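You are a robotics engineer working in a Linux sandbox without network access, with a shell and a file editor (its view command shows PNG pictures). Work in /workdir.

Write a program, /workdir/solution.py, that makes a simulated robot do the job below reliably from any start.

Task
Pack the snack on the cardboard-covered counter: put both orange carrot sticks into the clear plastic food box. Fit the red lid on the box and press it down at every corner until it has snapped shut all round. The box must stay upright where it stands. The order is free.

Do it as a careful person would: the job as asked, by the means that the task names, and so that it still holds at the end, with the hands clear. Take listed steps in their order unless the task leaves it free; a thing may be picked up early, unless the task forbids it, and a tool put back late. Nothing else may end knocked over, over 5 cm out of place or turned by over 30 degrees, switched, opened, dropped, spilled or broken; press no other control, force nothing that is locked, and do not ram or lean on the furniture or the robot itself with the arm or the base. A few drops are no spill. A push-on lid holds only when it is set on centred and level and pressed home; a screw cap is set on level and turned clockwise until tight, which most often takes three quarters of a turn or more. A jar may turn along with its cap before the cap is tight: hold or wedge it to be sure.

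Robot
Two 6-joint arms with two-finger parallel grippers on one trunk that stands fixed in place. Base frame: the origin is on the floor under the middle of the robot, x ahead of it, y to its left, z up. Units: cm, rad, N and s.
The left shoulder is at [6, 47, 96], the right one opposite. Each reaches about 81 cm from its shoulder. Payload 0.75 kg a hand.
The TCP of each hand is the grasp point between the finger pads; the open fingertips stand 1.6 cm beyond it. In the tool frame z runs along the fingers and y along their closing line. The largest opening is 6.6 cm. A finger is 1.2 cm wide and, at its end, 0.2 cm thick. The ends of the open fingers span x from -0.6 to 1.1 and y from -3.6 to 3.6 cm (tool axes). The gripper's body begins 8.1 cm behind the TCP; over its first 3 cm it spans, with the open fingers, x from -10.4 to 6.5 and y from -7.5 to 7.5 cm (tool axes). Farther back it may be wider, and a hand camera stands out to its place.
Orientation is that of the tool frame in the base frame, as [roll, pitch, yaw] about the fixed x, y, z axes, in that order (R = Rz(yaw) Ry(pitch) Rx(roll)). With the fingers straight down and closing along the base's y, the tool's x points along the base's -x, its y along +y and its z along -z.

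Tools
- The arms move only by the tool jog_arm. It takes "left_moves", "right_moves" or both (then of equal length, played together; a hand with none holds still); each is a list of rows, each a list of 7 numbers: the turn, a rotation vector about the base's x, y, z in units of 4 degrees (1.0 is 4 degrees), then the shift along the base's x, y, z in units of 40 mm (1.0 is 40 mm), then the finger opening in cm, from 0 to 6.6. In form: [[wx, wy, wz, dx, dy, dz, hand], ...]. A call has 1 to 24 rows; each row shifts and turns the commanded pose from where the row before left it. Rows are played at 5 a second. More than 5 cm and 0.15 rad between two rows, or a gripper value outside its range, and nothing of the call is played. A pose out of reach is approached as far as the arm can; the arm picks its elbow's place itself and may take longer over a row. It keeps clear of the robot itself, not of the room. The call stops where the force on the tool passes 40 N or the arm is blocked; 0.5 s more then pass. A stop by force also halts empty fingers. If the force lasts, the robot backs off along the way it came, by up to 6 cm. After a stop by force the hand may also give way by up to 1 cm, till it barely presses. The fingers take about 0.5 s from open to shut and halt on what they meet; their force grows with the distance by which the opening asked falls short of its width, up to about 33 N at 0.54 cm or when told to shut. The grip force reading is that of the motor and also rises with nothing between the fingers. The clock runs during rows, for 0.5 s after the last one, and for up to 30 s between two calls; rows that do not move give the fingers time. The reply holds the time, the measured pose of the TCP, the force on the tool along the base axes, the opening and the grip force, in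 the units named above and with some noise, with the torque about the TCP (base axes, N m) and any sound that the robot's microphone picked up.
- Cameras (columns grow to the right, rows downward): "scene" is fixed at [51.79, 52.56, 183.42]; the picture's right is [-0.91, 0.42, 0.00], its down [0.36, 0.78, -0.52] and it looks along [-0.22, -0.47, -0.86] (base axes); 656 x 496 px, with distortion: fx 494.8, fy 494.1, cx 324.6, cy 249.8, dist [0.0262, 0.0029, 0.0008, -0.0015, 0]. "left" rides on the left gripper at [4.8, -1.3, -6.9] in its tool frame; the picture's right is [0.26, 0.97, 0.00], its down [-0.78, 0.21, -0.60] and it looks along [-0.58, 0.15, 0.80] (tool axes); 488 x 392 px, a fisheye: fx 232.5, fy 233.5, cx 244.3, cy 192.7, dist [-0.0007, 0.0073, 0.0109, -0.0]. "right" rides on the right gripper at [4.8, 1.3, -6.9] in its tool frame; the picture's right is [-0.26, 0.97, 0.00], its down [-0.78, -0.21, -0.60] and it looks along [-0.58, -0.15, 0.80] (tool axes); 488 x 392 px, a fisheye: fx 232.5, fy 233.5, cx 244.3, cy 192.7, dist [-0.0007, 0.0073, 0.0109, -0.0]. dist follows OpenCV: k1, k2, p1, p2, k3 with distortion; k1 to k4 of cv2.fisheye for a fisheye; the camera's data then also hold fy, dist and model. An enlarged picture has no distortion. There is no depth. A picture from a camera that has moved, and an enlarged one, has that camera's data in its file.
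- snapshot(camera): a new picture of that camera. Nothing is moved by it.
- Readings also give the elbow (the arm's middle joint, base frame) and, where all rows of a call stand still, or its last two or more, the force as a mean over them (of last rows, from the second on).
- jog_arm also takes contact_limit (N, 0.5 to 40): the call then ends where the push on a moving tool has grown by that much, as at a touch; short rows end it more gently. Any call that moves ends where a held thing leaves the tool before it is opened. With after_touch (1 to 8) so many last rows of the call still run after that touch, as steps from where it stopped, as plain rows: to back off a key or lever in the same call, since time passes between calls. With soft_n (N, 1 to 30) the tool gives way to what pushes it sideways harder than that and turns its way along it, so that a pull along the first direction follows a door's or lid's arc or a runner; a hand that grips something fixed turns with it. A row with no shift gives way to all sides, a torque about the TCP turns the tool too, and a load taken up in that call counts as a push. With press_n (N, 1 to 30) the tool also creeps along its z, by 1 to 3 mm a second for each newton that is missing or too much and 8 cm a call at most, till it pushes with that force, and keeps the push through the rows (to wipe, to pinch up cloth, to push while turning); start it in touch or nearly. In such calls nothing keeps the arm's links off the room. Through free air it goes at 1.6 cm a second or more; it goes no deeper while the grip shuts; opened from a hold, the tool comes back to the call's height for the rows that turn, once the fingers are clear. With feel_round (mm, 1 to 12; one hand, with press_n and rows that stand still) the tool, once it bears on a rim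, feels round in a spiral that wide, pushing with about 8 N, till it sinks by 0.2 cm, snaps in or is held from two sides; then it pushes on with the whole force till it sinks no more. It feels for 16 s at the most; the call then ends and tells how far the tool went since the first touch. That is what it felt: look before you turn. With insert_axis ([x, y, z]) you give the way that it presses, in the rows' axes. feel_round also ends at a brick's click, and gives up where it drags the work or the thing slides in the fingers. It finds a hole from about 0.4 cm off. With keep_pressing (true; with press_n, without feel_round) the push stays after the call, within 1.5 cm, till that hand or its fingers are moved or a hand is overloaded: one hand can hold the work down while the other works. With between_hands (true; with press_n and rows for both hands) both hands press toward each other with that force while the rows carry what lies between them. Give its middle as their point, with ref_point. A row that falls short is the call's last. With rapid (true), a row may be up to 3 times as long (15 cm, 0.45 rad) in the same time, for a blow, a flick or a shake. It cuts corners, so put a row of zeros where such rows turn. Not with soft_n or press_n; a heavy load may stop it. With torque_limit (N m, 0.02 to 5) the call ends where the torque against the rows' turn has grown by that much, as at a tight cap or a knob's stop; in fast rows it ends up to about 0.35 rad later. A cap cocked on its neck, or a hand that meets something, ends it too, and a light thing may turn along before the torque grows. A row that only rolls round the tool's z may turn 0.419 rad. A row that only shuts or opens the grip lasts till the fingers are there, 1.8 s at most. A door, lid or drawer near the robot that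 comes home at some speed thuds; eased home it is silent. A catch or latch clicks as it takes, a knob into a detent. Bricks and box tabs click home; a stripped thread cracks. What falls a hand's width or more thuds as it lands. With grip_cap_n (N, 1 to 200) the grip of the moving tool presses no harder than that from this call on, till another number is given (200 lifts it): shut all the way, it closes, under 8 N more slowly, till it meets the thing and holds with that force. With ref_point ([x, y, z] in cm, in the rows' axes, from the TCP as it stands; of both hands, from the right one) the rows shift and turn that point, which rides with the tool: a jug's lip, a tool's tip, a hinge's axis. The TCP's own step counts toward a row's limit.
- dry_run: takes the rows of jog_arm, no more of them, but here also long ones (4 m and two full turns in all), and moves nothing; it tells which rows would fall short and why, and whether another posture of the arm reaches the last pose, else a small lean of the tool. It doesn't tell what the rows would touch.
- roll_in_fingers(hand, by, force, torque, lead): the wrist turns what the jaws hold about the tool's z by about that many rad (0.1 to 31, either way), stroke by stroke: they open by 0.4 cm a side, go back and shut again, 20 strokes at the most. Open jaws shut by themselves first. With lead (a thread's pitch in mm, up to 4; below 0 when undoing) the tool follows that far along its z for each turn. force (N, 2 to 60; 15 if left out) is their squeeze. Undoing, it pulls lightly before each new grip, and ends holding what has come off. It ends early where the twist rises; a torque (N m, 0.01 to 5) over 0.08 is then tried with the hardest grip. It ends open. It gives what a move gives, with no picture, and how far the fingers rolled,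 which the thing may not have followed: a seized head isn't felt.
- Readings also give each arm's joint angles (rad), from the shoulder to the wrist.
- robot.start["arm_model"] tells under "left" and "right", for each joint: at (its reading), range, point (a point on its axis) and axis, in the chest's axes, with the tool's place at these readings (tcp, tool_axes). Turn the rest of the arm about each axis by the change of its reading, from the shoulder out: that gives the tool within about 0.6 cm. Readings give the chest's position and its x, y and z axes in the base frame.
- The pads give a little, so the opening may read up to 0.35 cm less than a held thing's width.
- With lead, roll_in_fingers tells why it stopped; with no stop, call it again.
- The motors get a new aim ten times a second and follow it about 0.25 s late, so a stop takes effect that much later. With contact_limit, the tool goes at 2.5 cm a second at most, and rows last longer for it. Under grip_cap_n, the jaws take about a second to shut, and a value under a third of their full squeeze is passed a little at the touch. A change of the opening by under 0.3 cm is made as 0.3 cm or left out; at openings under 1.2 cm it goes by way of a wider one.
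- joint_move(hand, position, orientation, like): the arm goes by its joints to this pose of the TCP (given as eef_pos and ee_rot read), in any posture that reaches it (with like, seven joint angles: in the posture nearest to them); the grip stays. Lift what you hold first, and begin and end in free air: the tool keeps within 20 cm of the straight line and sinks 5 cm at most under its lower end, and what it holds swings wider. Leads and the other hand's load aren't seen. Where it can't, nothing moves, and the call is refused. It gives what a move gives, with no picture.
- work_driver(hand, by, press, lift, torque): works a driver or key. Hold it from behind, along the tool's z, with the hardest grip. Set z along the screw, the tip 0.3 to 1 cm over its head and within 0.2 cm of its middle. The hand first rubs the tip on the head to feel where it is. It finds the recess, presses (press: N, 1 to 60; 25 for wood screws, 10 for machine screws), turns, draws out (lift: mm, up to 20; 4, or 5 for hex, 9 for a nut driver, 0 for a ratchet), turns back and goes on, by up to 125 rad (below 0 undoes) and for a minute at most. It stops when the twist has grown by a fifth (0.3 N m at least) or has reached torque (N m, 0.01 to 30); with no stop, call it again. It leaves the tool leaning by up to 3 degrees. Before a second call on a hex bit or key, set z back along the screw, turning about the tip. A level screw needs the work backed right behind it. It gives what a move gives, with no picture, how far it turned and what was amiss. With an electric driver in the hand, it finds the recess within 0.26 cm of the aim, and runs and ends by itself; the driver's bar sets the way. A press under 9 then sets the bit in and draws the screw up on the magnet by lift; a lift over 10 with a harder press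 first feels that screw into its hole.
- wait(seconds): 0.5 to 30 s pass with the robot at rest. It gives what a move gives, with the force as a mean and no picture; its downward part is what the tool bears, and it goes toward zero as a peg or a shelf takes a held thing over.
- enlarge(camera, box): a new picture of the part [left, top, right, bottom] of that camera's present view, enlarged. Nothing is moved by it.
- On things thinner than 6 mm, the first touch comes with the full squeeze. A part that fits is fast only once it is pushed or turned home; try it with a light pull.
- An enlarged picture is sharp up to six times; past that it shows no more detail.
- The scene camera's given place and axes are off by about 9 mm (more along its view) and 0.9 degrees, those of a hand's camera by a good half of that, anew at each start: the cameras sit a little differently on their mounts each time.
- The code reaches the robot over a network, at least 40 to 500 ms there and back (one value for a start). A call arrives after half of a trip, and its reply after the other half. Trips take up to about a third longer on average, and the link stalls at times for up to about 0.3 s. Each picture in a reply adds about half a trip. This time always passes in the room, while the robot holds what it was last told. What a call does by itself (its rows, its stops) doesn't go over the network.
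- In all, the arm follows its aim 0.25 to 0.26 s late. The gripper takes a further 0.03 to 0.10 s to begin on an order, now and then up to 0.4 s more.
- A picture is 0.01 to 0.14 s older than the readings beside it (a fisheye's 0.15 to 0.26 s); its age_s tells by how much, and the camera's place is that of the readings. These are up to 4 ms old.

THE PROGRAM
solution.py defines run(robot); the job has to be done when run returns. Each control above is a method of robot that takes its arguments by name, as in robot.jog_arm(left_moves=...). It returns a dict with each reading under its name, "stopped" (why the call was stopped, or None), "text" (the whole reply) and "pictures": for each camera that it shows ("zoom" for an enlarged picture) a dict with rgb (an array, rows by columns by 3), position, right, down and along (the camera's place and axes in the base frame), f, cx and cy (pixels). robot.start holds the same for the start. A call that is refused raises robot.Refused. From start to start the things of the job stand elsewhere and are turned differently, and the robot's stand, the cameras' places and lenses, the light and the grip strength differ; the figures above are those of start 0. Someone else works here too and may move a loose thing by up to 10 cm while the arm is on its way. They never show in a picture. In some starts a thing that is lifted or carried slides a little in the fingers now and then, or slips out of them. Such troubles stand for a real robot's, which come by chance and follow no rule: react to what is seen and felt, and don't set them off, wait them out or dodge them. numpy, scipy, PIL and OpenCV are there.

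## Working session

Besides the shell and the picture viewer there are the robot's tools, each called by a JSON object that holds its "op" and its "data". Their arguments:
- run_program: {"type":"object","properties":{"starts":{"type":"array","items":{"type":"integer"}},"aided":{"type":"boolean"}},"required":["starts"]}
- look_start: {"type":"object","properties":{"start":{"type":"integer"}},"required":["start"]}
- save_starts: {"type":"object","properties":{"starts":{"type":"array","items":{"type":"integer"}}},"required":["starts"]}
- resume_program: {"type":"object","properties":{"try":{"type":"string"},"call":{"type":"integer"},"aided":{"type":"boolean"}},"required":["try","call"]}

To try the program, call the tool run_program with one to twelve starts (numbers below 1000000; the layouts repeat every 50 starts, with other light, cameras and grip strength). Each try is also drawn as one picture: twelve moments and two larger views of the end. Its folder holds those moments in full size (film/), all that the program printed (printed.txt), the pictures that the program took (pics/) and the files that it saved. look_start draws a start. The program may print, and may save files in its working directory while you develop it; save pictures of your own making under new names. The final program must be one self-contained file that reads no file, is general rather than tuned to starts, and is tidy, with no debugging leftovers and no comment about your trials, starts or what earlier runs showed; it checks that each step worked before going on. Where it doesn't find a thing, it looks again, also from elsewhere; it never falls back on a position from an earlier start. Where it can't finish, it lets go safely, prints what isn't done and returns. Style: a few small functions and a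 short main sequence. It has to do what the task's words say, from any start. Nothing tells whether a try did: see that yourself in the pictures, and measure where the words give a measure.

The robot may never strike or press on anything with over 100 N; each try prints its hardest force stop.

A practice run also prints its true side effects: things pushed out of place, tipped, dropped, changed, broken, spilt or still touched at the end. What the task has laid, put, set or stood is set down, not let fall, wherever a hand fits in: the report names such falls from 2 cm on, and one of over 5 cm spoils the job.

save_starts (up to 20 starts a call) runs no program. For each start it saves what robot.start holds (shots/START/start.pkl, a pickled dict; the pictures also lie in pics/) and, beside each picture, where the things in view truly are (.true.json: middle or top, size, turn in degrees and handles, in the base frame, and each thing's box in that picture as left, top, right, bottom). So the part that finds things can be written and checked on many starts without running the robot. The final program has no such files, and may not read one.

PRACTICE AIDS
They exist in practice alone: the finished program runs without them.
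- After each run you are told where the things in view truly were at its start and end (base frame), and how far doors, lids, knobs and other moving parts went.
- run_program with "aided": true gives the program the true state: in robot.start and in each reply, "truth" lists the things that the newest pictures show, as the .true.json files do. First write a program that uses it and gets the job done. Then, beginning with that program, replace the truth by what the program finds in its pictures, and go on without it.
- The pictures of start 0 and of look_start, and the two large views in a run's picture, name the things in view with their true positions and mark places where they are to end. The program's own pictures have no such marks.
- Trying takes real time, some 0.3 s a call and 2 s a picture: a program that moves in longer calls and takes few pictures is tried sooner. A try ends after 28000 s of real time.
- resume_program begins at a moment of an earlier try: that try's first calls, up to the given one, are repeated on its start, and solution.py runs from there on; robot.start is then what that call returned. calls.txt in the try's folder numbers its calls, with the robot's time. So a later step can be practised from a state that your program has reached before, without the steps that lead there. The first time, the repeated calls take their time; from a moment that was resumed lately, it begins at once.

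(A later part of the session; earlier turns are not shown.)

{"op": "run_program", "data": {"starts": [0,1,2,3,4,5,6,7,8,9,11,12], "aided": true}}

```text
start 0: the program ran to its end; ended at 87 s after 60 calls; force stops 2, the hardest at 65 N; side effects: peninsula deck is still touched; picture: runs/014_start0/film.png
truly, at the start (base frame, cm): carrot stick middle [54.4, 26.8, 92.0], turned 124.0 degrees; food box middle [46.7, 11.0, 94.5], turned -11.0 degrees; carrot stick middle [44.8, 39.0, 92.0], turned -25.0 degrees; countertop sample middle [48.0, -58.5, 94.5], turned -90.0 degrees; countertop sample middle [48.0, -58.6, 92.5], turned -92.0 degrees; countertop sample middle [48.1, -71.1, 94.5], turned -90.0 degrees; countertop sample middle [48.1, -71.2, 92.5], turned -87.0 degrees; lid middle [41.0, -17.0, 93.3], turned -90.0 degrees; battery pack middle [61.9, 11.0, 94.1], turned -90.0 degrees; outer right hinge screw middle [64.7, 23.6, 94.6], slid to 0.0 (shut 0.0, open 1.2)
truly, at the end (base frame, cm): carrot stick middle [54.4, 26.8, 92.0], turned 124.0 degrees; food box middle [46.7, 11.0, 94.5], turned -11.0 degrees; carrot stick middle [44.8, 39.0, 92.0], turned -25.0 degrees; lid middle [40.5, -20.2, 93.3], turned -91.0 degrees; quartz offcut middle [72.0, -25.0, 92.5], turned -93.0 degrees; countertop sample middle [48.0, -58.5, 94.5], turned -90.0 degrees; countertop sample middle [48.0, -58.6, 92.5], turned -92.0 degrees; battery pack middle [61.9, 11.0, 94.1], turned -90.0 degrees
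truly, parts that move: outer right hinge screw slides from 0 (shut) to 12 (open) mm: 0 at the start, 0 to 0 on the way, 0 at the end
CRASH

start 1: the program ran to its end; ended at 211 s after 145 calls; force stops 2, the hardest at 42 N; side effects: none; picture: runs/014_start1/film.png
truly, at the start (base frame, cm): carrot stick middle [46.5, 24.6, 92.0], turned -7.0 degrees; food box middle [41.2, -4.4, 94.5], turned -169.0 degrees; carrot stick middle [39.8, 17.6, 92.0], turned 127.0 degrees; lid middle [36.0, -27.0, 93.3], turned -90.0 degrees; battery pack middle [56.9, 1.0, 94.1], turned -90.0 degrees; outer right hinge screw middle [59.7, 13.6, 94.6], slid to 0.0 (shut 0.0, open 1.2); inner right hinge screw middle [59.7, 18.4, 94.6], slid to 0.0 (shut 0.0, open 1.2); right door hinge middle [61.8, 16.0, 93.8], slid to -0.0 (shut 0.0, open 0.8)
truly, at the end (base frame, cm): carrot stick middle [46.5, 24.6, 92.0], turned -7.0 degrees; food box middle [41.2, -4.4, 94.5], turned -169.0 degrees; carrot stick middle [39.8, 17.6, 92.0], turned 127.0 degrees; lid middle [36.1, -28.1, 93.3], turned -89.0 degrees; battery pack middle [56.9, 1.0, 94.1], turned -90.0 degrees; quartz offcut middle [67.0, -35.0, 92.5], turned -93.0 degrees; countertop sample middle [43.0, -68.5, 94.5], turned -90.0 degrees
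truly, parts that move: outer right hinge screw slides from 0 (shut) to 12 (open) mm: 0 at the start, 0 to 0 on the way, 0 at the end; inner right hinge screw slides from 0 (shut) to 12 (open) mm: 0 at the start, 0 to 0 on the way, 0 at the end; right door hinge slides from 0 (shut) to 8 (open) mm: -0 at the start, -0 to -0 on the way, -0 at the end; cordless driver trigger slides from 0 (shut) to 8 (open) mm: -0 at the start, -0 to -0 on the way, -0 at the end; driver bit turns from 0 (shut) to 360 (open) degrees: -0 at the start, -0 to -0 on the way, -0 at the end

start 2: the program ran to its end; ended at 340 s after 275 calls; force stops 2, the hardest at 40 N; side effects: none; picture: runs/014_start2/film.png
truly, at the start (base frame, cm): carrot stick middle [47.3, 23.0, 92.0], turned -162.0 degrees; food box middle [47.1, -8.4, 94.5], turned 79.0 degrees; carrot stick middle [32.9, 23.6, 92.0], turned 142.0 degrees; lid middle [36.0, -27.0, 93.3], turned -90.0 degrees; battery pack middle [56.9, 1.0, 94.1], turned -90.0 degrees; outer right hinge screw middle [59.7, 13.6, 94.6], slid to 0.0 (shut 0.0, open 1.2); inner right hinge screw middle [59.7, 18.4, 94.6], slid to 0.0 (shut 0.0, open 1.2); right door hinge middle [61.8, 16.0, 93.8], slid to -0.0 (shut 0.0, open 0.8)
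truly, at the end (base frame, cm): carrot stick middle [47.3, 23.0, 92.0], turned -162.0 degrees; food box middle [47.1, -8.4, 94.5], turned 79.0 degrees; carrot stick middle [32.9, 23.6, 92.0], turned 142.0 degrees; lid middle [36.3, -29.8, 93.3], turned -93.0 degrees; quartz offcut middle [67.0, -35.0, 92.5], turned -93.0 degrees; battery pack middle [56.9, 1.0, 94.1], turned -90.0 degrees
truly, parts that move: outer right hinge screw slides from 0 (shut) to 12 (open) mm: 0 at the start, 0 to 0 on the way, 0 at the end; inner right hinge screw slides from 0 (shut) to 12 (open) mm: 0 at the start, 0 to 0 on the way, 0 at the end; right door hinge slides from 0 (shut) to 8 (open) mm: -0 at the start, -0 to -0 on the way, -0 at the end; cordless driver trigger slides from 0 (shut) to 8 (open) mm: -0 at the start, -0 to -0 on the way, -0 at the end; driver bit turns from 0 (shut) to 360 (open) degrees: -0 at the start, -0 to -0 on the way, -0 at the end

start 3: the program ran to its end; ended at 127 s after 91 calls; force stops 2, the hardest at 60 N; side effects: peninsula deck is still touched; picture: runs/014_start3/film.png
truly, at the start (base frame, cm): carrot stick middle [47.3, 17.2, 92.0], turned -112.0 degrees; food box middle [46.3, -1.7, 94.5], turned -55.0 degrees; carrot stick middle [38.3, 16.5, 92.0], turned -16.0 degrees; lid middle [41.0, -22.0, 93.3], turned -90.0 degrees; battery pack middle [61.9, 6.0, 94.1], turned -90.0 degrees; outer right hinge screw middle [64.7, 18.6, 94.6], slid to 0.0 (shut 0.0, open 1.2); inner right hinge screw middle [64.7, 23.4, 94.6], slid to 0.0 (shut 0.0, open 1.2)
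truly, at the end (base frame, cm): carrot stick middle [47.3, 17.2, 92.0], turned -112.0 degrees; food box middle [46.3, -1.7, 94.5], turned -55.0 degrees; carrot stick middle [38.3, 16.5, 92.0], turned -16.0 degrees; lid middle [40.1, -23.7, 93.3], turned -85.0 degrees; quartz offcut middle [72.0, -30.0, 92.5], turned -93.0 degrees; battery pack middle [61.9, 6.0, 94.1], turned -90.0 degrees; countertop sample middle [48.0, -63.5, 94.5], turned -90.0 degrees; countertop sample middle [48.0, -63.6, 92.5], turned -92.0 degrees
truly, parts that move: outer right hinge screw slides from 0 (shut) to 12 (open) mm: 0 at the start, 0 to 0 on the way, 0 at the end; inner right hinge screw slides from 0 (shut) to 12 (open) mm: 0 at the start, 0 to 0 on the way, 0 at the end; driver bit turns from 0 (shut) to 360 (open) degrees: -0 at the start, -0 to -0 on the way, -0 at the end; cordless driver trigger slides from 0 (shut) to 8 (open) mm: -0 at the start, -0 to -0 on the way, -0 at the end
CRASH

start 4: the program ran to its end; ended at 473 s after 298 calls; force stops 1, the hardest at 42 N; side effects: none; picture: runs/014_start4/film.png
truly, at the start (base frame, cm): carrot stick middle [53.6, 32.0, 92.0], turned 76.0 degrees; food box middle [41.0, 0.3, 94.5], turned 151.0 degrees; carrot stick middle [34.8, 20.3, 92.0], turned -178.0 degrees; countertop sample middle [43.0, -63.5, 94.5], turned -90.0 degrees; countertop sample middle [43.0, -63.6, 92.5], turned -92.0 degrees; lid middle [36.0, -22.0, 93.3], turned -90.0 degrees; outer right hinge screw middle [59.7, 18.6, 94.6], slid to 0.0 (shut 0.0, open 1.2); inner right hinge screw middle [59.7, 23.4, 94.6], slid to 0.0 (shut 0.0, open 1.2); battery pack middle [56.9, 6.0, 94.1], turned -90.0 degrees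; countertop sample middle [43.1, -76.1, 94.5], turned -90.0 degrees; right door hinge middle [61.8, 21.0, 93.8], slid to -0.0 (shut 0.0, open 0.8); countertop sample middle [43.1, -76.2, 92.5], turned -87.0 degrees; quartz offcut middle [67.0, -54.0, 92.5], turned -87.0 degrees
truly, at the end (base frame, cm): carrot stick middle [53.6, 32.0, 92.0], turned 76.0 degrees; food box middle [41.0, 0.3, 94.5], turned 151.0 degrees; carrot stick middle [34.8, 20.3, 92.0], turned -178.0 degrees; lid middle [36.1, -21.8, 93.3], turned -97.0 degrees; battery pack middle [56.9, 6.0, 94.1], turned -90.0 degrees; quartz offcut middle [67.0, -30.0, 92.5], turned -93.0 degrees
truly, parts that move: outer right hinge screw slides from 0 (shut) to 12 (open) mm: 0 at the start, 0 to 0 on the way, 0 at the end; inner right hinge screw slides from 0 (shut) to 12 (open) mm: 0 at the start, 0 to 0 on the way, 0 at the end; right door hinge slides from 0 (shut) to 8 (open) mm: -0 at the start, -0 to -0 on the way, -0 at the end; cordless driver trigger slides from 0 (shut) to 8 (open) mm: -0 at the start, -0 to -0 on the way, -0 at the end; driver bit turns from 0 (shut) to 360 (open) degrees: -0 at the start, -0 to -0 on the way, -0 at the end

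start 5: the program ran to its end; ended at 470 s after 295 calls; force stops 0; side effects: none; picture: runs/014_start5/film.png
truly, at the start (base frame, cm): carrot stick middle [35.7, 13.2, 92.0], turned 36.0 degrees; food box middle [45.4, -2.3, 94.5], turned 67.0 degrees; carrot stick middle [35.5, 18.6, 92.0], turned -1.0 degrees; lid middle [36.0, -22.0, 93.3], turned -90.0 degrees; battery pack middle [56.9, 6.0, 94.1], turned -90.0 degrees; right door hinge middle [61.8, 21.0, 93.8], slid to -0.0 (shut 0.0, open 0.8)
truly, at the end (base frame, cm): carrot stick middle [35.7, 13.2, 92.0], turned 36.0 degrees; food box middle [45.4, -2.3, 94.5], turned 67.0 degrees; carrot stick middle [35.5, 18.6, 92.0], turned -1.0 degrees; lid middle [35.5, -22.1, 93.3], turned -89.0 degrees; quartz offcut middle [67.0, -30.0, 92.5], turned -93.0 degrees; countertop sample middle [43.0, -63.5, 94.5], turned -90.0 degrees; countertop sample middle [43.0, -63.6, 92.5], turned -92.0 degrees; battery pack middle [56.9, 6.0, 94.1], turned -90.0 degrees
truly, parts that move: right door hinge slides from 0 (shut) to 8 (open) mm: -0 at the start, -0 to -0 on the way, -0 at the end; cordless driver trigger slides from 0 (shut) to 8 (open) mm: -0 at the start, -0 to -0 on the way, -0 at the end; driver bit turns from 0 (shut) to 360 (open) degrees: -0 at the start, -0 to -0 on the way, -0 at the end

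start 6: the program ran to its end; ended at 443 s after 306 calls; force stops 4, the hardest at 46 N; side effects: none; picture: runs/014_start6/film.png
truly, at the start (base frame, cm): carrot stick middle [27.0, 29.1, 92.0], turned 86.0 degrees; food box middle [41.2, 7.4, 94.5], turned 105.0 degrees; carrot stick middle [31.9, 39.5, 92.0], turned 66.0 degrees; countertop sample middle [38.0, -58.5, 94.5], turned -90.0 degrees; countertop sample middle [38.0, -58.6, 92.5], turned -92.0 degrees; countertop sample middle [38.1, -71.1, 94.5], turned -90.0 degrees; countertop sample middle [38.1, -71.2, 92.5], turned -87.0 degrees; battery pack middle [51.9, 11.0, 94.1], turned -90.0 degrees; right door hinge middle [56.8, 26.0, 93.8], slid to -0.0 (shut 0.0, open 0.8); lid middle [31.0, -17.0, 93.3], turned -90.0 degrees; quartz offcut middle [62.0, -49.0, 92.5], turned -87.0 degrees; countertop sample middle [38.1, -83.3, 94.5], turned -92.0 degrees; inner left hinge screw middle [54.7, 49.6, 94.6], slid to 0.0 (shut 0.0, open 1.2); countertop sample middle [38.0, -83.2, 92.5], turned -90.0 degrees; cordless driver trigger middle [63.1, 8.2, 94.1], slid to -0.0 (shut 0.0, open 0.8)
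truly, at the end (base frame, cm): carrot stick middle [27.0, 29.1, 92.0], turned 86.0 degrees; food box middle [41.2, 7.4, 94.5], turned 105.0 degrees; carrot stick middle [31.9, 39.5, 92.0], turned 66.0 degrees; lid middle [30.3, -19.7, 93.3], turned -91.0 degrees; inner left hinge screw middle [54.7, 49.6, 94.6], slid to 0.0 (shut 0.0, open 1.2); outer left hinge screw middle [54.7, 54.4, 94.6], slid to 0.0 (shut 0.0, open 1.2); quartz offcut middle [62.0, -25.0, 92.5], turned -93.0 degrees; countertop sample middle [38.0, -58.5, 94.5], turned -90.0 degrees; countertop sample middle [38.0, -58.6, 92.5], turned -92.0 degrees; left door hinge middle [56.8, 52.0, 93.8], slid to -0.0 (shut 0.0, open 0.8); battery pack middle [51.9, 11.0, 94.1], turned -90.0 degrees
truly, parts that move: right door hinge slides from 0 (shut) to 8 (open) mm: -0 at the start, -0 to -0 on the way, -0 at the end; inner left hinge screw slides from 0 (shut) to 12 (open) mm: 0 at the start, 0 to 0 on the way, 0 at the end; cordless driver trigger slides from 0 (shut) to 8 (open) mm: -0 at the start, -0 to -0 on the way, -0 at the end; outer left hinge screw slides from 0 (shut) to 12 (open) mm: 0 at the start, 0 to 0 on the way, 0 at the end; left door hinge slides from 0 (shut) to 8 (open) mm: -0 at the start, -0 to -0 on the way, -0 at the end

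start 7: the program ran to its end; ended at 435 s after 271 calls; force stops 1, the hardest at 47 N; side effects: none; picture: runs/014_start7/film.png
truly, at the start (base frame, cm): carrot stick middle [32.0, 21.3, 92.0], turned 82.0 degrees; food box middle [37.6, -0.3, 94.5], turned 92.0 degrees; carrot stick middle [37.9, 15.6, 92.0], turned 123.0 degrees; lid middle [36.0, -22.0, 93.3], turned -90.0 degrees; battery pack middle [56.9, 6.0, 94.1], turned -90.0 degrees; right door hinge middle [61.8, 21.0, 93.8], slid to -0.0 (shut 0.0, open 0.8)
truly, at the end (base frame, cm): carrot stick middle [32.0, 21.3, 92.0], turned 82.0 degrees; food box middle [37.6, -0.3, 94.5], turned 92.0 degrees; carrot stick middle [37.9, 15.6, 92.0], turned 123.0 degrees; lid middle [36.5, -24.9, 93.3], turned -90.0 degrees; quartz offcut middle [67.0, -30.0, 92.5], turned -93.0 degrees; countertop sample middle [43.0, -63.5, 94.5], turned -90.0 degrees; countertop sample middle [43.0, -63.6, 92.5], turned -92.0 degrees; battery pack middle [56.9, 6.0, 94.1], turned -90.0 degrees
truly, parts that move: right door hinge slides from 0 (shut) to 8 (open) mm: -0 at the start, -0 to -0 on the way, -0 at the end; cordless driver trigger slides from 0 (shut) to 8 (open) mm: -0 at the start, -0 to -0 on the way, -0 at the end; driver bit turns from 0 (shut) to 360 (open) degrees: -0 at the start, -0 to -0 on the way, -0 at the end

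start 8: the program ran to its end; ended at 472 s after 261 calls; force stops 1, the hardest at 40 N; side effects: none; picture: runs/014_start8/film.png
truly, at the start (base frame, cm): carrot stick middle [43.1, 30.5, 92.0], turned -96.0 degrees; food box middle [37.7, 1.9, 94.5], turned -136.0 degrees; carrot stick middle [26.9, 31.1, 92.0], turned 132.0 degrees; countertop sample middle [38.0, -58.5, 94.5], turned -90.0 degrees; countertop sample middle [38.0, -58.6, 92.5], turned -92.0 degrees; battery pack middle [51.9, 11.0, 94.1], turned -90.0 degrees; countertop sample middle [38.1, -71.1, 94.5], turned -90.0 degrees; outer right hinge screw middle [54.7, 23.6, 94.6], slid to 0.0 (shut 0.0, open 1.2); countertop sample middle [38.1, -71.2, 92.5], turned -87.0 degrees; inner right hinge screw middle [54.7, 28.4, 94.6], slid to 0.0 (shut 0.0, open 1.2); right door hinge middle [56.8, 26.0, 93.8], slid to -0.0 (shut 0.0, open 0.8); lid middle [31.0, -17.0, 93.3], turned -90.0 degrees; quartz offcut middle [62.0, -49.0, 92.5], turned -87.0 degrees; cordless driver trigger middle [63.1, 8.2, 94.1], slid to -0.0 (shut 0.0, open 0.8); countertop sample middle [38.1, -83.3, 94.5], turned -92.0 degrees; cordless driver middle [62.2, 9.3, 94.1], turned -90.0 degrees
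truly, at the end (base frame, cm): carrot stick middle [43.1, 30.5, 92.0], turned -96.0 degrees; food box middle [37.7, 1.9, 94.5], turned -136.0 degrees; carrot stick middle [26.9, 31.1, 92.0], turned 132.0 degrees; lid middle [31.2, -18.2, 93.3], turned -91.0 degrees; quartz offcut middle [62.0, -25.0, 92.5], turned -93.0 degrees; battery pack middle [51.9, 11.0, 94.1], turned -90.0 degrees; countertop sample middle [38.0, -58.5, 94.5], turned -90.0 degrees; countertop sample middle [38.0, -58.6, 92.5], turned -92.0 degrees; left door hinge middle [56.8, 52.0, 93.8], slid to -0.0 (shut 0.0, open 0.8); inner right hinge screw middle [54.7, 28.4, 94.6], slid to 0.0 (shut 0.0, open 1.2)
truly, parts that move: outer right hinge screw slides from 0 (shut) to 12 (open) mm: 0 at the start, 0 to 0 on the way, 0 at the end; inner right hinge screw slides from 0 (shut) to 12 (open) mm: 0 at the start, 0 to 0 on the way, 0 at the end; right door hinge slides from 0 (shut) to 8 (open) mm: -0 at the start, -0 to -0 on the way, -0 at the end; cordless driver trigger slides from 0 (shut) to 8 (open) mm: -0 at the start, -0 to -0 on the way, -0 at the end; left door hinge slides from 0 (shut) to 8 (open) mm: -0 at the start, -0 to -0 on the way, -0 at the end

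start 9: the program ran to its end; ended at 449 s after 283 calls; force stops 1, the hardest at 40 N; side effects: none; picture: runs/014_start9/film.png
truly, at the start (base frame, cm): carrot stick middle [45.3, 17.6, 92.0], turned -89.0 degrees; food box middle [37.8, 2.3, 94.5], turned 20.0 degrees; carrot stick middle [36.6, 16.6, 92.0], turned -153.0 degrees; lid middle [36.0, -22.0, 93.3], turned -90.0 degrees; battery pack middle [56.9, 6.0, 94.1], turned -90.0 degrees; outer right hinge screw middle [59.7, 18.6, 94.6], slid to 0.0 (shut 0.0, open 1.2); inner right hinge screw middle [59.7, 23.4, 94.6], slid to 0.0 (shut 0.0, open 1.2); right door hinge middle [61.8, 21.0, 93.8], slid to -0.0 (shut 0.0, open 0.8)
truly, at the end (base frame, cm): carrot stick middle [45.3, 17.6, 92.0], turned -89.0 degrees; food box middle [37.8, 2.3, 94.5], turned 20.0 degrees; carrot stick middle [36.6, 16.6, 92.0], turned -153.0 degrees; lid middle [38.5, -28.9, 93.3], turned -77.0 degrees; countertop sample middle [43.0, -63.5, 94.5], turned -90.0 degrees; countertop sample middle [42.9, -63.6, 92.5], turned -93.0 degrees; quartz offcut middle [67.0, -30.0, 92.5], turned -93.0 degrees; quartz offcut middle [67.0, -54.0, 92.5], turned -87.0 degrees; countertop sample middle [43.1, -76.1, 94.5], turned -90.0 degrees; countertop sample middle [43.0, -76.2, 92.5], turned -87.0 degrees
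truly, parts that move: outer right hinge screw slides from 0 (shut) to 12 (open) mm: 0 at the start, 0 to 0 on the way, 0 at the end; inner right hinge screw slides from 0 (shut) to 12 (open) mm: 0 at the start, 0 to 0 on the way, 0 at the end; right door hinge slides from 0 (shut) to 8 (open) mm: -0 at the start, -0 to -0 on the way, -0 at the end; cordless driver trigger slides from 0 (shut) to 8 (open) mm: -0 at the start, -0 to -0 on the way, -0 at the end; driver bit turns from 0 (shut) to 360 (open) degrees: -0 at the start, -0 to -0 on the way, -0 at the end

start 11: the program ran to its end; ended at 407 s after 301 calls; force stops 1, the hardest at 46 N; side effects: none; picture: runs/014_start11/film.png
truly, at the start (base frame, cm): carrot stick middle [44.3, 31.7, 92.0], turned 17.0 degrees; food box middle [40.2, -0.8, 94.5], turned 89.0 degrees; carrot stick middle [43.8, 24.2, 92.0], turned 40.0 degrees; countertop sample middle [43.0, -63.5, 94.5], turned -90.0 degrees; countertop sample middle [43.0, -63.6, 92.5], turned -92.0 degrees; lid middle [36.0, -22.0, 93.3], turned -90.0 degrees; outer right hinge screw middle [59.7, 18.6, 94.6], slid to 0.0 (shut 0.0, open 1.2); inner right hinge screw middle [59.7, 23.4, 94.6], slid to 0.0 (shut 0.0, open 1.2); battery pack middle [56.9, 6.0, 94.1], turned -90.0 degrees; countertop sample middle [43.1, -76.1, 94.5], turned -90.0 degrees; right door hinge middle [61.8, 21.0, 93.8], slid to -0.0 (shut 0.0, open 0.8); countertop sample middle [43.1, -76.2, 92.5], turned -87.0 degrees; quartz offcut middle [67.0, -54.0, 92.5], turned -87.0 degrees
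truly, at the end (base frame, cm): carrot stick middle [44.3, 31.7, 92.0], turned 17.0 degrees; food box middle [40.2, -0.8, 94.5], turned 89.0 degrees; carrot stick middle [43.8, 24.2, 92.0], turned 40.0 degrees; lid middle [36.6, -25.4, 93.3], turned -92.0 degrees; countertop sample middle [43.0, -63.5, 94.5], turned -90.0 degrees; countertop sample middle [43.0, -63.6, 92.5], turned -92.0 degrees; quartz offcut middle [67.0, -30.0, 92.5], turned -93.0 degrees; battery pack middle [56.9, 6.0, 94.1], turned -90.0 degrees
truly, parts that move: outer right hinge screw slides from 0 (shut) to 12 (open) mm: 0 at the start, 0 to 0 on the way, 0 at the end; inner right hinge screw slides from 0 (shut) to 12 (open) mm: 0 at the start, 0 to 0 on the way, 0 at the end; right door hinge slides from 0 (shut) to 8 (open) mm: -0 at the start, -0 to -0 on the way, -0 at the end; driver bit turns from 0 (shut) to 360 (open) degrees: -0 at the start, -0 to -0 on the way, -0 at the end; cordless driver trigger slides from 0 (shut) to 8 (open) mm: -0 at the start, -0 to -0 on the way, -0 at the end

start 12: the program ran to its end; ended at 417 s after 269 calls; force stops 1, the hardest at 40 N; side effects: none; picture: runs/014_start12/film.png
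truly, at the start (base frame, cm): carrot stick middle [28.5, 23.4, 92.0], turned 20.0 degrees; food box middle [35.2, 5.0, 94.5], turned 26.0 degrees; carrot stick middle [43.0, 33.7, 92.0], turned 159.0 degrees; countertop sample middle [38.0, -58.5, 94.5], turned -90.0 degrees; countertop sample middle [38.0, -58.6, 92.5], turned -92.0 degrees; countertop sample middle [38.1, -71.1, 94.5], turned -90.0 degrees; battery pack middle [51.9, 11.0, 94.1], turned -90.0 degrees; outer right hinge screw middle [54.7, 23.6, 94.6], slid to 0.0 (shut 0.0, open 1.2); countertop sample middle [38.1, -71.2, 92.5], turned -87.0 degrees; inner right hinge screw middle [54.7, 28.4, 94.6], slid to 0.0 (shut 0.0, open 1.2); right door hinge middle [56.8, 26.0, 93.8], slid to -0.0 (shut 0.0, open 0.8); lid middle [31.0, -17.0, 93.3], turned -90.0 degrees; quartz offcut middle [62.0, -49.0, 92.5], turned -87.0 degrees; countertop sample middle [38.1, -83.3, 94.5], turned -92.0 degrees; cordless driver trigger middle [63.1, 8.2, 94.1], slid to -0.0 (shut 0.0, open 0.8); countertop sample middle [38.0, -83.2, 92.5], turned -90.0 degrees
truly, at the end (base frame, cm): carrot stick middle [28.5, 23.4, 92.0], turned 20.0 degrees; food box middle [35.2, 5.0, 94.5], turned 26.0 degrees; carrot stick middle [43.0, 33.7, 92.0], turned 159.0 degrees; lid middle [31.0, -17.4, 93.3], turned -91.0 degrees; quartz offcut middle [62.0, -25.0, 92.5], turned -93.0 degrees; countertop sample middle [38.0, -58.5, 94.5], turned -90.0 degrees; countertop sample middle [38.0, -58.6, 92.5], turned -92.0 degrees; battery pack middle [51.9, 11.0, 94.1], turned -90.0 degrees; inner right hinge screw middle [54.7, 28.4, 94.6], slid to 0.0 (shut 0.0, open 1.2)
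truly, parts that move: outer right hinge screw slides from 0 (shut) to 12 (open) mm: 0 at the start, 0 to 0 on the way, 0 at the end; inner right hinge screw slides from 0 (shut) to 12 (open) mm: 0 at the start, 0 to 0 on the way, 0 at the end; right door hinge slides from 0 (shut) to 8 (open) mm: -0 at the start, -0 to -0 on the way, -0 at the end; cordless driver trigger slides from 0 (shut) to 8 (open) mm: -0 at the start, -0 to -0 on the way, -0 at the end; left door hinge slides from 0 (shut) to 8 (open) mm: -0 at the start, -0 to -0 on the way, -0 at the end; driver bit turns from 0 (shut) to 360 (open) degrees: -0 at the start, -0 to -0 on the way, -0 at the end
```

```bash
cd /workdir && for s in 0 1 2 3 4 6 7 8 9 11 12; do echo "#### $s"; grep -B5 -E "^trouble" runs/014_start$s/out.txt | grep -E "===|>>|gripped|RES" | cut -c1-230; done
```

```text
#### 0
 gripped [ 0.27  0.25 -0.27 -0.64  0.63  0.13] 2.01 [(40.9, -20.7, 93.4, -93.0, 2)] 1.92 [(40.9, -21.7, 94.8, -93.0, 4)]
RES {'P': {'lean': 56.0, 'swing': 0.0, 'along': 0.0, 'flip': 0, 'depth': 0.9, 'aside': 1.3}, 'pre': [0.27, 0.25, -0.27, -0.64, 0.63, 0.13], 't0': [(40.5, -20.3, 93.3, -93.0, 0)], 'o': (2.01, 1.92, 1.92), 't1': [(40.9, -20.7, 93.4,
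   >> 58 83.8 ['stopped in row 1 (right hand): the force on the tool passed its limit at 40 N (the readings are from after the stop); the commanded pose is now the measured one']
#### 1
=== trial 5 {'lean': 56.0, 'swing': 25.0, 'along': 0.0, 'flip': 180, 'depth': 1.1, 'aside': 1.0} call 1
   >> 15 24.3 ['stopped in row 2 (right hand): the force on the tool passed its limit at 40 N (the readings are from after the stop); the commanded pose is now the measured one']
=== trial 7 {'lean': 48.0, 'swing': 0.0, 'along': 3.0, 'flip': 180, 'depth': 1.1, 'aside': 1.3} call 46
   >> 58 79.8 ['stopped in row 2 (right hand): the force on the tool passed its limit at 42 N (the readings are from after the stop); the commanded pose is now the measured one']
#### 2
=== trial 1 {'lean': 56.0, 'swing': -15.0, 'along': 0.0, 'flip': 180, 'depth': 0.6, 'aside': 1.3} call 26
   >> 39 51.4 ['stopped in row 2 (right hand): the force on the tool passed its limit at 40 N (the readings are from after the stop); the commanded pose is now the measured one']
 gripped [ 0.07 -0.14  0.27 -1.21 -0.24 -0.37] 1.95 [(38.0, -30.1, 93.4, -92.0, 1)] 1.64 [(38.2, -30.3, 95.0, -94.0, 25)]
RES {'P': {'lean': 48.0, 'swing': 0.0, 'along': 3.0, 'flip': 180, 'depth': 0.6, 'aside': 0.7}, 'pre': [0.07, -0.14, 0.27, -1.21, -0.24, -0.37], 't0': [(37.8, -30.1, 93.3, -92.0, 0)], 'o': (1.95, 1.64, 1.64), 't1': [(38.0, -30.1, 9
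   >> 206 254.6 ['stopped in row 6 (right hand): the held thing left the tool; the commanded pose is now the measured one']
=== trial 10 {'lean': 56.0, 'swing': 0.0, 'along': 3.0, 'flip': 180, 'depth': 0.45, 'aside': 1.3} call 263
   >> 273 337.8 ['stopped in row 2 (right hand): the force on the tool passed its limit at 40 N (the readings are from after the stop); the commanded pose is now the measured one']
#### 3
 gripped [ 0.03 -0.15 -0.05  0.33 -0.24 -0.2 ] 2.34 [(40.6, -22.9, 93.3, -89.0, 0)] 1.61 [(40.0, -23.1, 94.9, -89.0, 31)]
RES {'P': {'lean': 52.0, 'swing': 25.0, 'along': 0.0, 'flip': 180, 'depth': 1.1, 'aside': 1.0}, 'pre': [0.03, -0.15, -0.05, 0.33, -0.24, -0.2], 't0': [(40.5, -22.9, 93.3, -89.0, 0)], 'o': (2.34, 1.61, 1.5), 't1': [(40.6, -22.9, 93
   >> 89 124.0 ['stopped in row 4 (right hand): the force on the tool passed its limit at 60 N (the readings are from after the stop); the commanded pose is now the measured one']
#### 4
=== trial 1 {'lean': 56.0, 'swing': -15.0, 'along': 3.0, 'flip': 180, 'depth': 1.1, 'aside': 1.3} call 30
   >> 42 68.9 ['stopped in row 2 (right hand): the force on the tool passed its limit at 42 N (the readings are from after the stop); the commanded pose is now the measured one']
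#### 6
 gripped [-0.12 -0.03 -0.02  0.37  0.06 -0.21] 1.95 [(30.6, -19.6, 93.4, -91.0, 1)] 1.95 [(30.5, -19.6, 97.4, -91.0, 2)]
RES {'P': {'lean': 52.0, 'swing': 0.0, 'along': 0.0, 'flip': 180, 'depth': 0.45, 'aside': 1.0}, 'pre': [-0.12, -0.03, -0.02, 0.37, 0.06, -0.21], 't0': [(30.4, -19.6, 93.3, -91.0, 0)], 'o': (1.95, 1.95, 1.95), 't1': [(30.6, -19.6, 
   >> 52 74.8 ['stopped in row 1 (right hand): the force on the tool passed its limit at 40 N (the readings are from after the stop); the commanded pose is now the measured one']
 gripped [ 0.01  0.32  0.02 -0.42  0.44  0.88] 2.28 [(30.4, -20.3, 93.3, -93.0, 0)] 1.95 [(30.7, -21.0, 95.1, -93.0, 10)]
RES {'P': {'lean': 48.0, 'swing': -15.0, 'along': 0.0, 'flip': 0, 'depth': 0.9, 'aside': 1.3}, 'pre': [0.01, 0.32, 0.02, -0.42, 0.44, 0.88], 't0': [(29.8, -19.9, 93.3, -93.0, 0)], 'o': (2.28, 1.95, 1.95), 't1': [(30.4, -20.3, 93.3
   >> 167 245.9 ['stopped in row 1 (right hand): the force on the tool passed its limit at 46 N (the readings are from after the stop); the commanded pose is now the measured one']
 gripped [ 0.27  0.17 -0.04 -0.17  0.51  0.91] 2.44 [(30.4, -19.8, 93.3, -93.0, 0)] 1.95 [(30.3, -20.4, 95.1, -91.0, 12)]
RES {'P': {'lean': 48.0, 'swing': 25.0, 'along': 3.0, 'flip': 0, 'depth': 1.1, 'aside': 1.0}, 'pre': [0.27, 0.17, -0.04, -0.17, 0.51, 0.91], 't0': [(30.3, -19.7, 93.3, -93.0, 0)], 'o': (2.44, 1.95, 1.93), 't1': [(30.4, -19.8, 93.3
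   >> 247 358.1 ['stopped in row 2 (right hand): the force on the tool passed its limit at 40 N (the readings are from after the stop); the commanded pose is now the measured one']
 gripped [ 0.   -0.04  0.05  0.2   0.12  0.17] 1.11 [(30.4, -20.5, 95.9, -92.0, 50)] 1.11 [(30.3, -20.4, 99.8, -91.0, 49)]
RES {'P': {'lean': 48.0, 'swing': 15.0, 'along': 0.0, 'flip': 0, 'depth': 0.3, 'aside': 1.3}, 'pre': [0.0, -0.04, 0.05, 0.2, 0.12, 0.17], 't0': [(31.4, -20.6, 93.3, -92.0, 0)], 'o': (1.11, 1.11, 1.11), 't1': [(30.4, -20.5, 95.9, -
   >> 276 396.6 ['stopped in row 1 (right hand): the force on the tool passed its limit at 40 N (the readings are from after the stop); the commanded pose is now the measured one']
#### 7
=== trial 2 {'lean': 52.0, 'swing': 15.0, 'along': 0.0, 'flip': 180, 'depth': 1.1, 'aside': 1.3} call 58
   >> 71 115.0 ['stopped in row 2 (right hand): the force on the tool passed its limit at 47 N (the readings are from after the stop); the commanded pose is now the measured one']
#### 8
=== trial 5 {'lean': 52.0, 'swing': 0.0, 'along': 3.0, 'flip': 180, 'depth': 1.1, 'aside': 1.3} call 106
   >> 116 212.9 ['stopped in row 3 (right hand): the force on the tool passed its limit at 40 N (the readings are from after the stop); the commanded pose is now the measured one']
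#### 9
 gripped [ 0.05  0.05  0.04  0.2   0.58 -0.13] 1.92 [(36.8, -24.3, 93.4, -90.0, 1)] 1.92 [(36.8, -24.4, 97.0, -90.0, 1)]
   >> 248 395.4 ['stopped in row 7 (right hand): the held thing left the tool; the commanded pose is now the measured one']
=== trial 10 {'lean': 52.0, 'swing': 25.0, 'along': 0.0, 'flip': 0, 'depth': 0.75, 'aside': 1.3} call 270
   >> 281 445.7 ['stopped in row 2 (right hand): the force on the tool passed its limit at 40 N (the readings are from after the stop); the commanded pose is now the measured one']
#### 11
 gripped [ 0.04  0.14 -0.    0.95 -0.53 -0.18] 1.95 [(37.0, -25.4, 93.4, -92.0, 1)] 1.62 [(37.2, -25.4, 94.6, -93.0, 26)]
RES {'P': {'lean': 48.0, 'swing': 15.0, 'along': 0.0, 'flip': 180, 'depth': 0.75, 'aside': 0.7}, 'pre': [0.04, 0.14, -0.0, 0.95, -0.53, -0.18], 't0': [(36.9, -25.3, 93.3, -92.0, 0)], 'o': (1.95, 1.62, 1.6), 't1': [(37.0, -25.4, 93
   >> 101 127.4 ['stopped in row 6 (right hand): the held thing left the tool; the commanded pose is now the measured one']
 gripped [-0.07 -0.09 -0.02  0.36  0.09 -0.06] 2.18 [(36.6, -25.1, 93.4, -92.0, 1)] 1.76 [(36.0, -25.2, 95.5, -93.0, 16)]
RES {'P': {'lean': 52.0, 'swing': 0.0, 'along': 3.0, 'flip': 180, 'depth': 0.9, 'aside': 1.0}, 'pre': [-0.07, -0.09, -0.02, 0.36, 0.09, -0.06], 't0': [(36.5, -25.1, 93.3, -92.0, 0)], 'o': (2.18, 1.76, 1.45), 't1': [(36.6, -25.1, 9
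   >> 272 370.6 ['stopped in row 3 (right hand): the force on the tool passed its limit at 46 N (the readings are from after the stop); the commanded pose is now the measured one']
#### 12
 gripped [-0.1  -0.15  0.05  0.02  0.4  -0.42] 2.19 [(35.2, -17.6, 93.4, -88.0, 1)] 1.46 [(34.4, -17.9, 95.0, -89.0, 35)]
RES {'P': {'lean': 52.0, 'swing': 0.0, 'along': 0.0, 'flip': 180, 'depth': 1.1, 'aside': 1.0}, 'pre': [-0.1, -0.15, 0.05, 0.02, 0.4, -0.42], 't0': [(35.0, -17.7, 93.3, -88.0, 0)], 'o': (2.19, 1.46, 1.38), 't1': [(35.2, -17.6, 93.4
   >> 237 361.3 ['stopped in row 1 (right hand): the force on the tool passed its limit at 40 N (the readings are from after the stop); the commanded pose is now the measured one']
```

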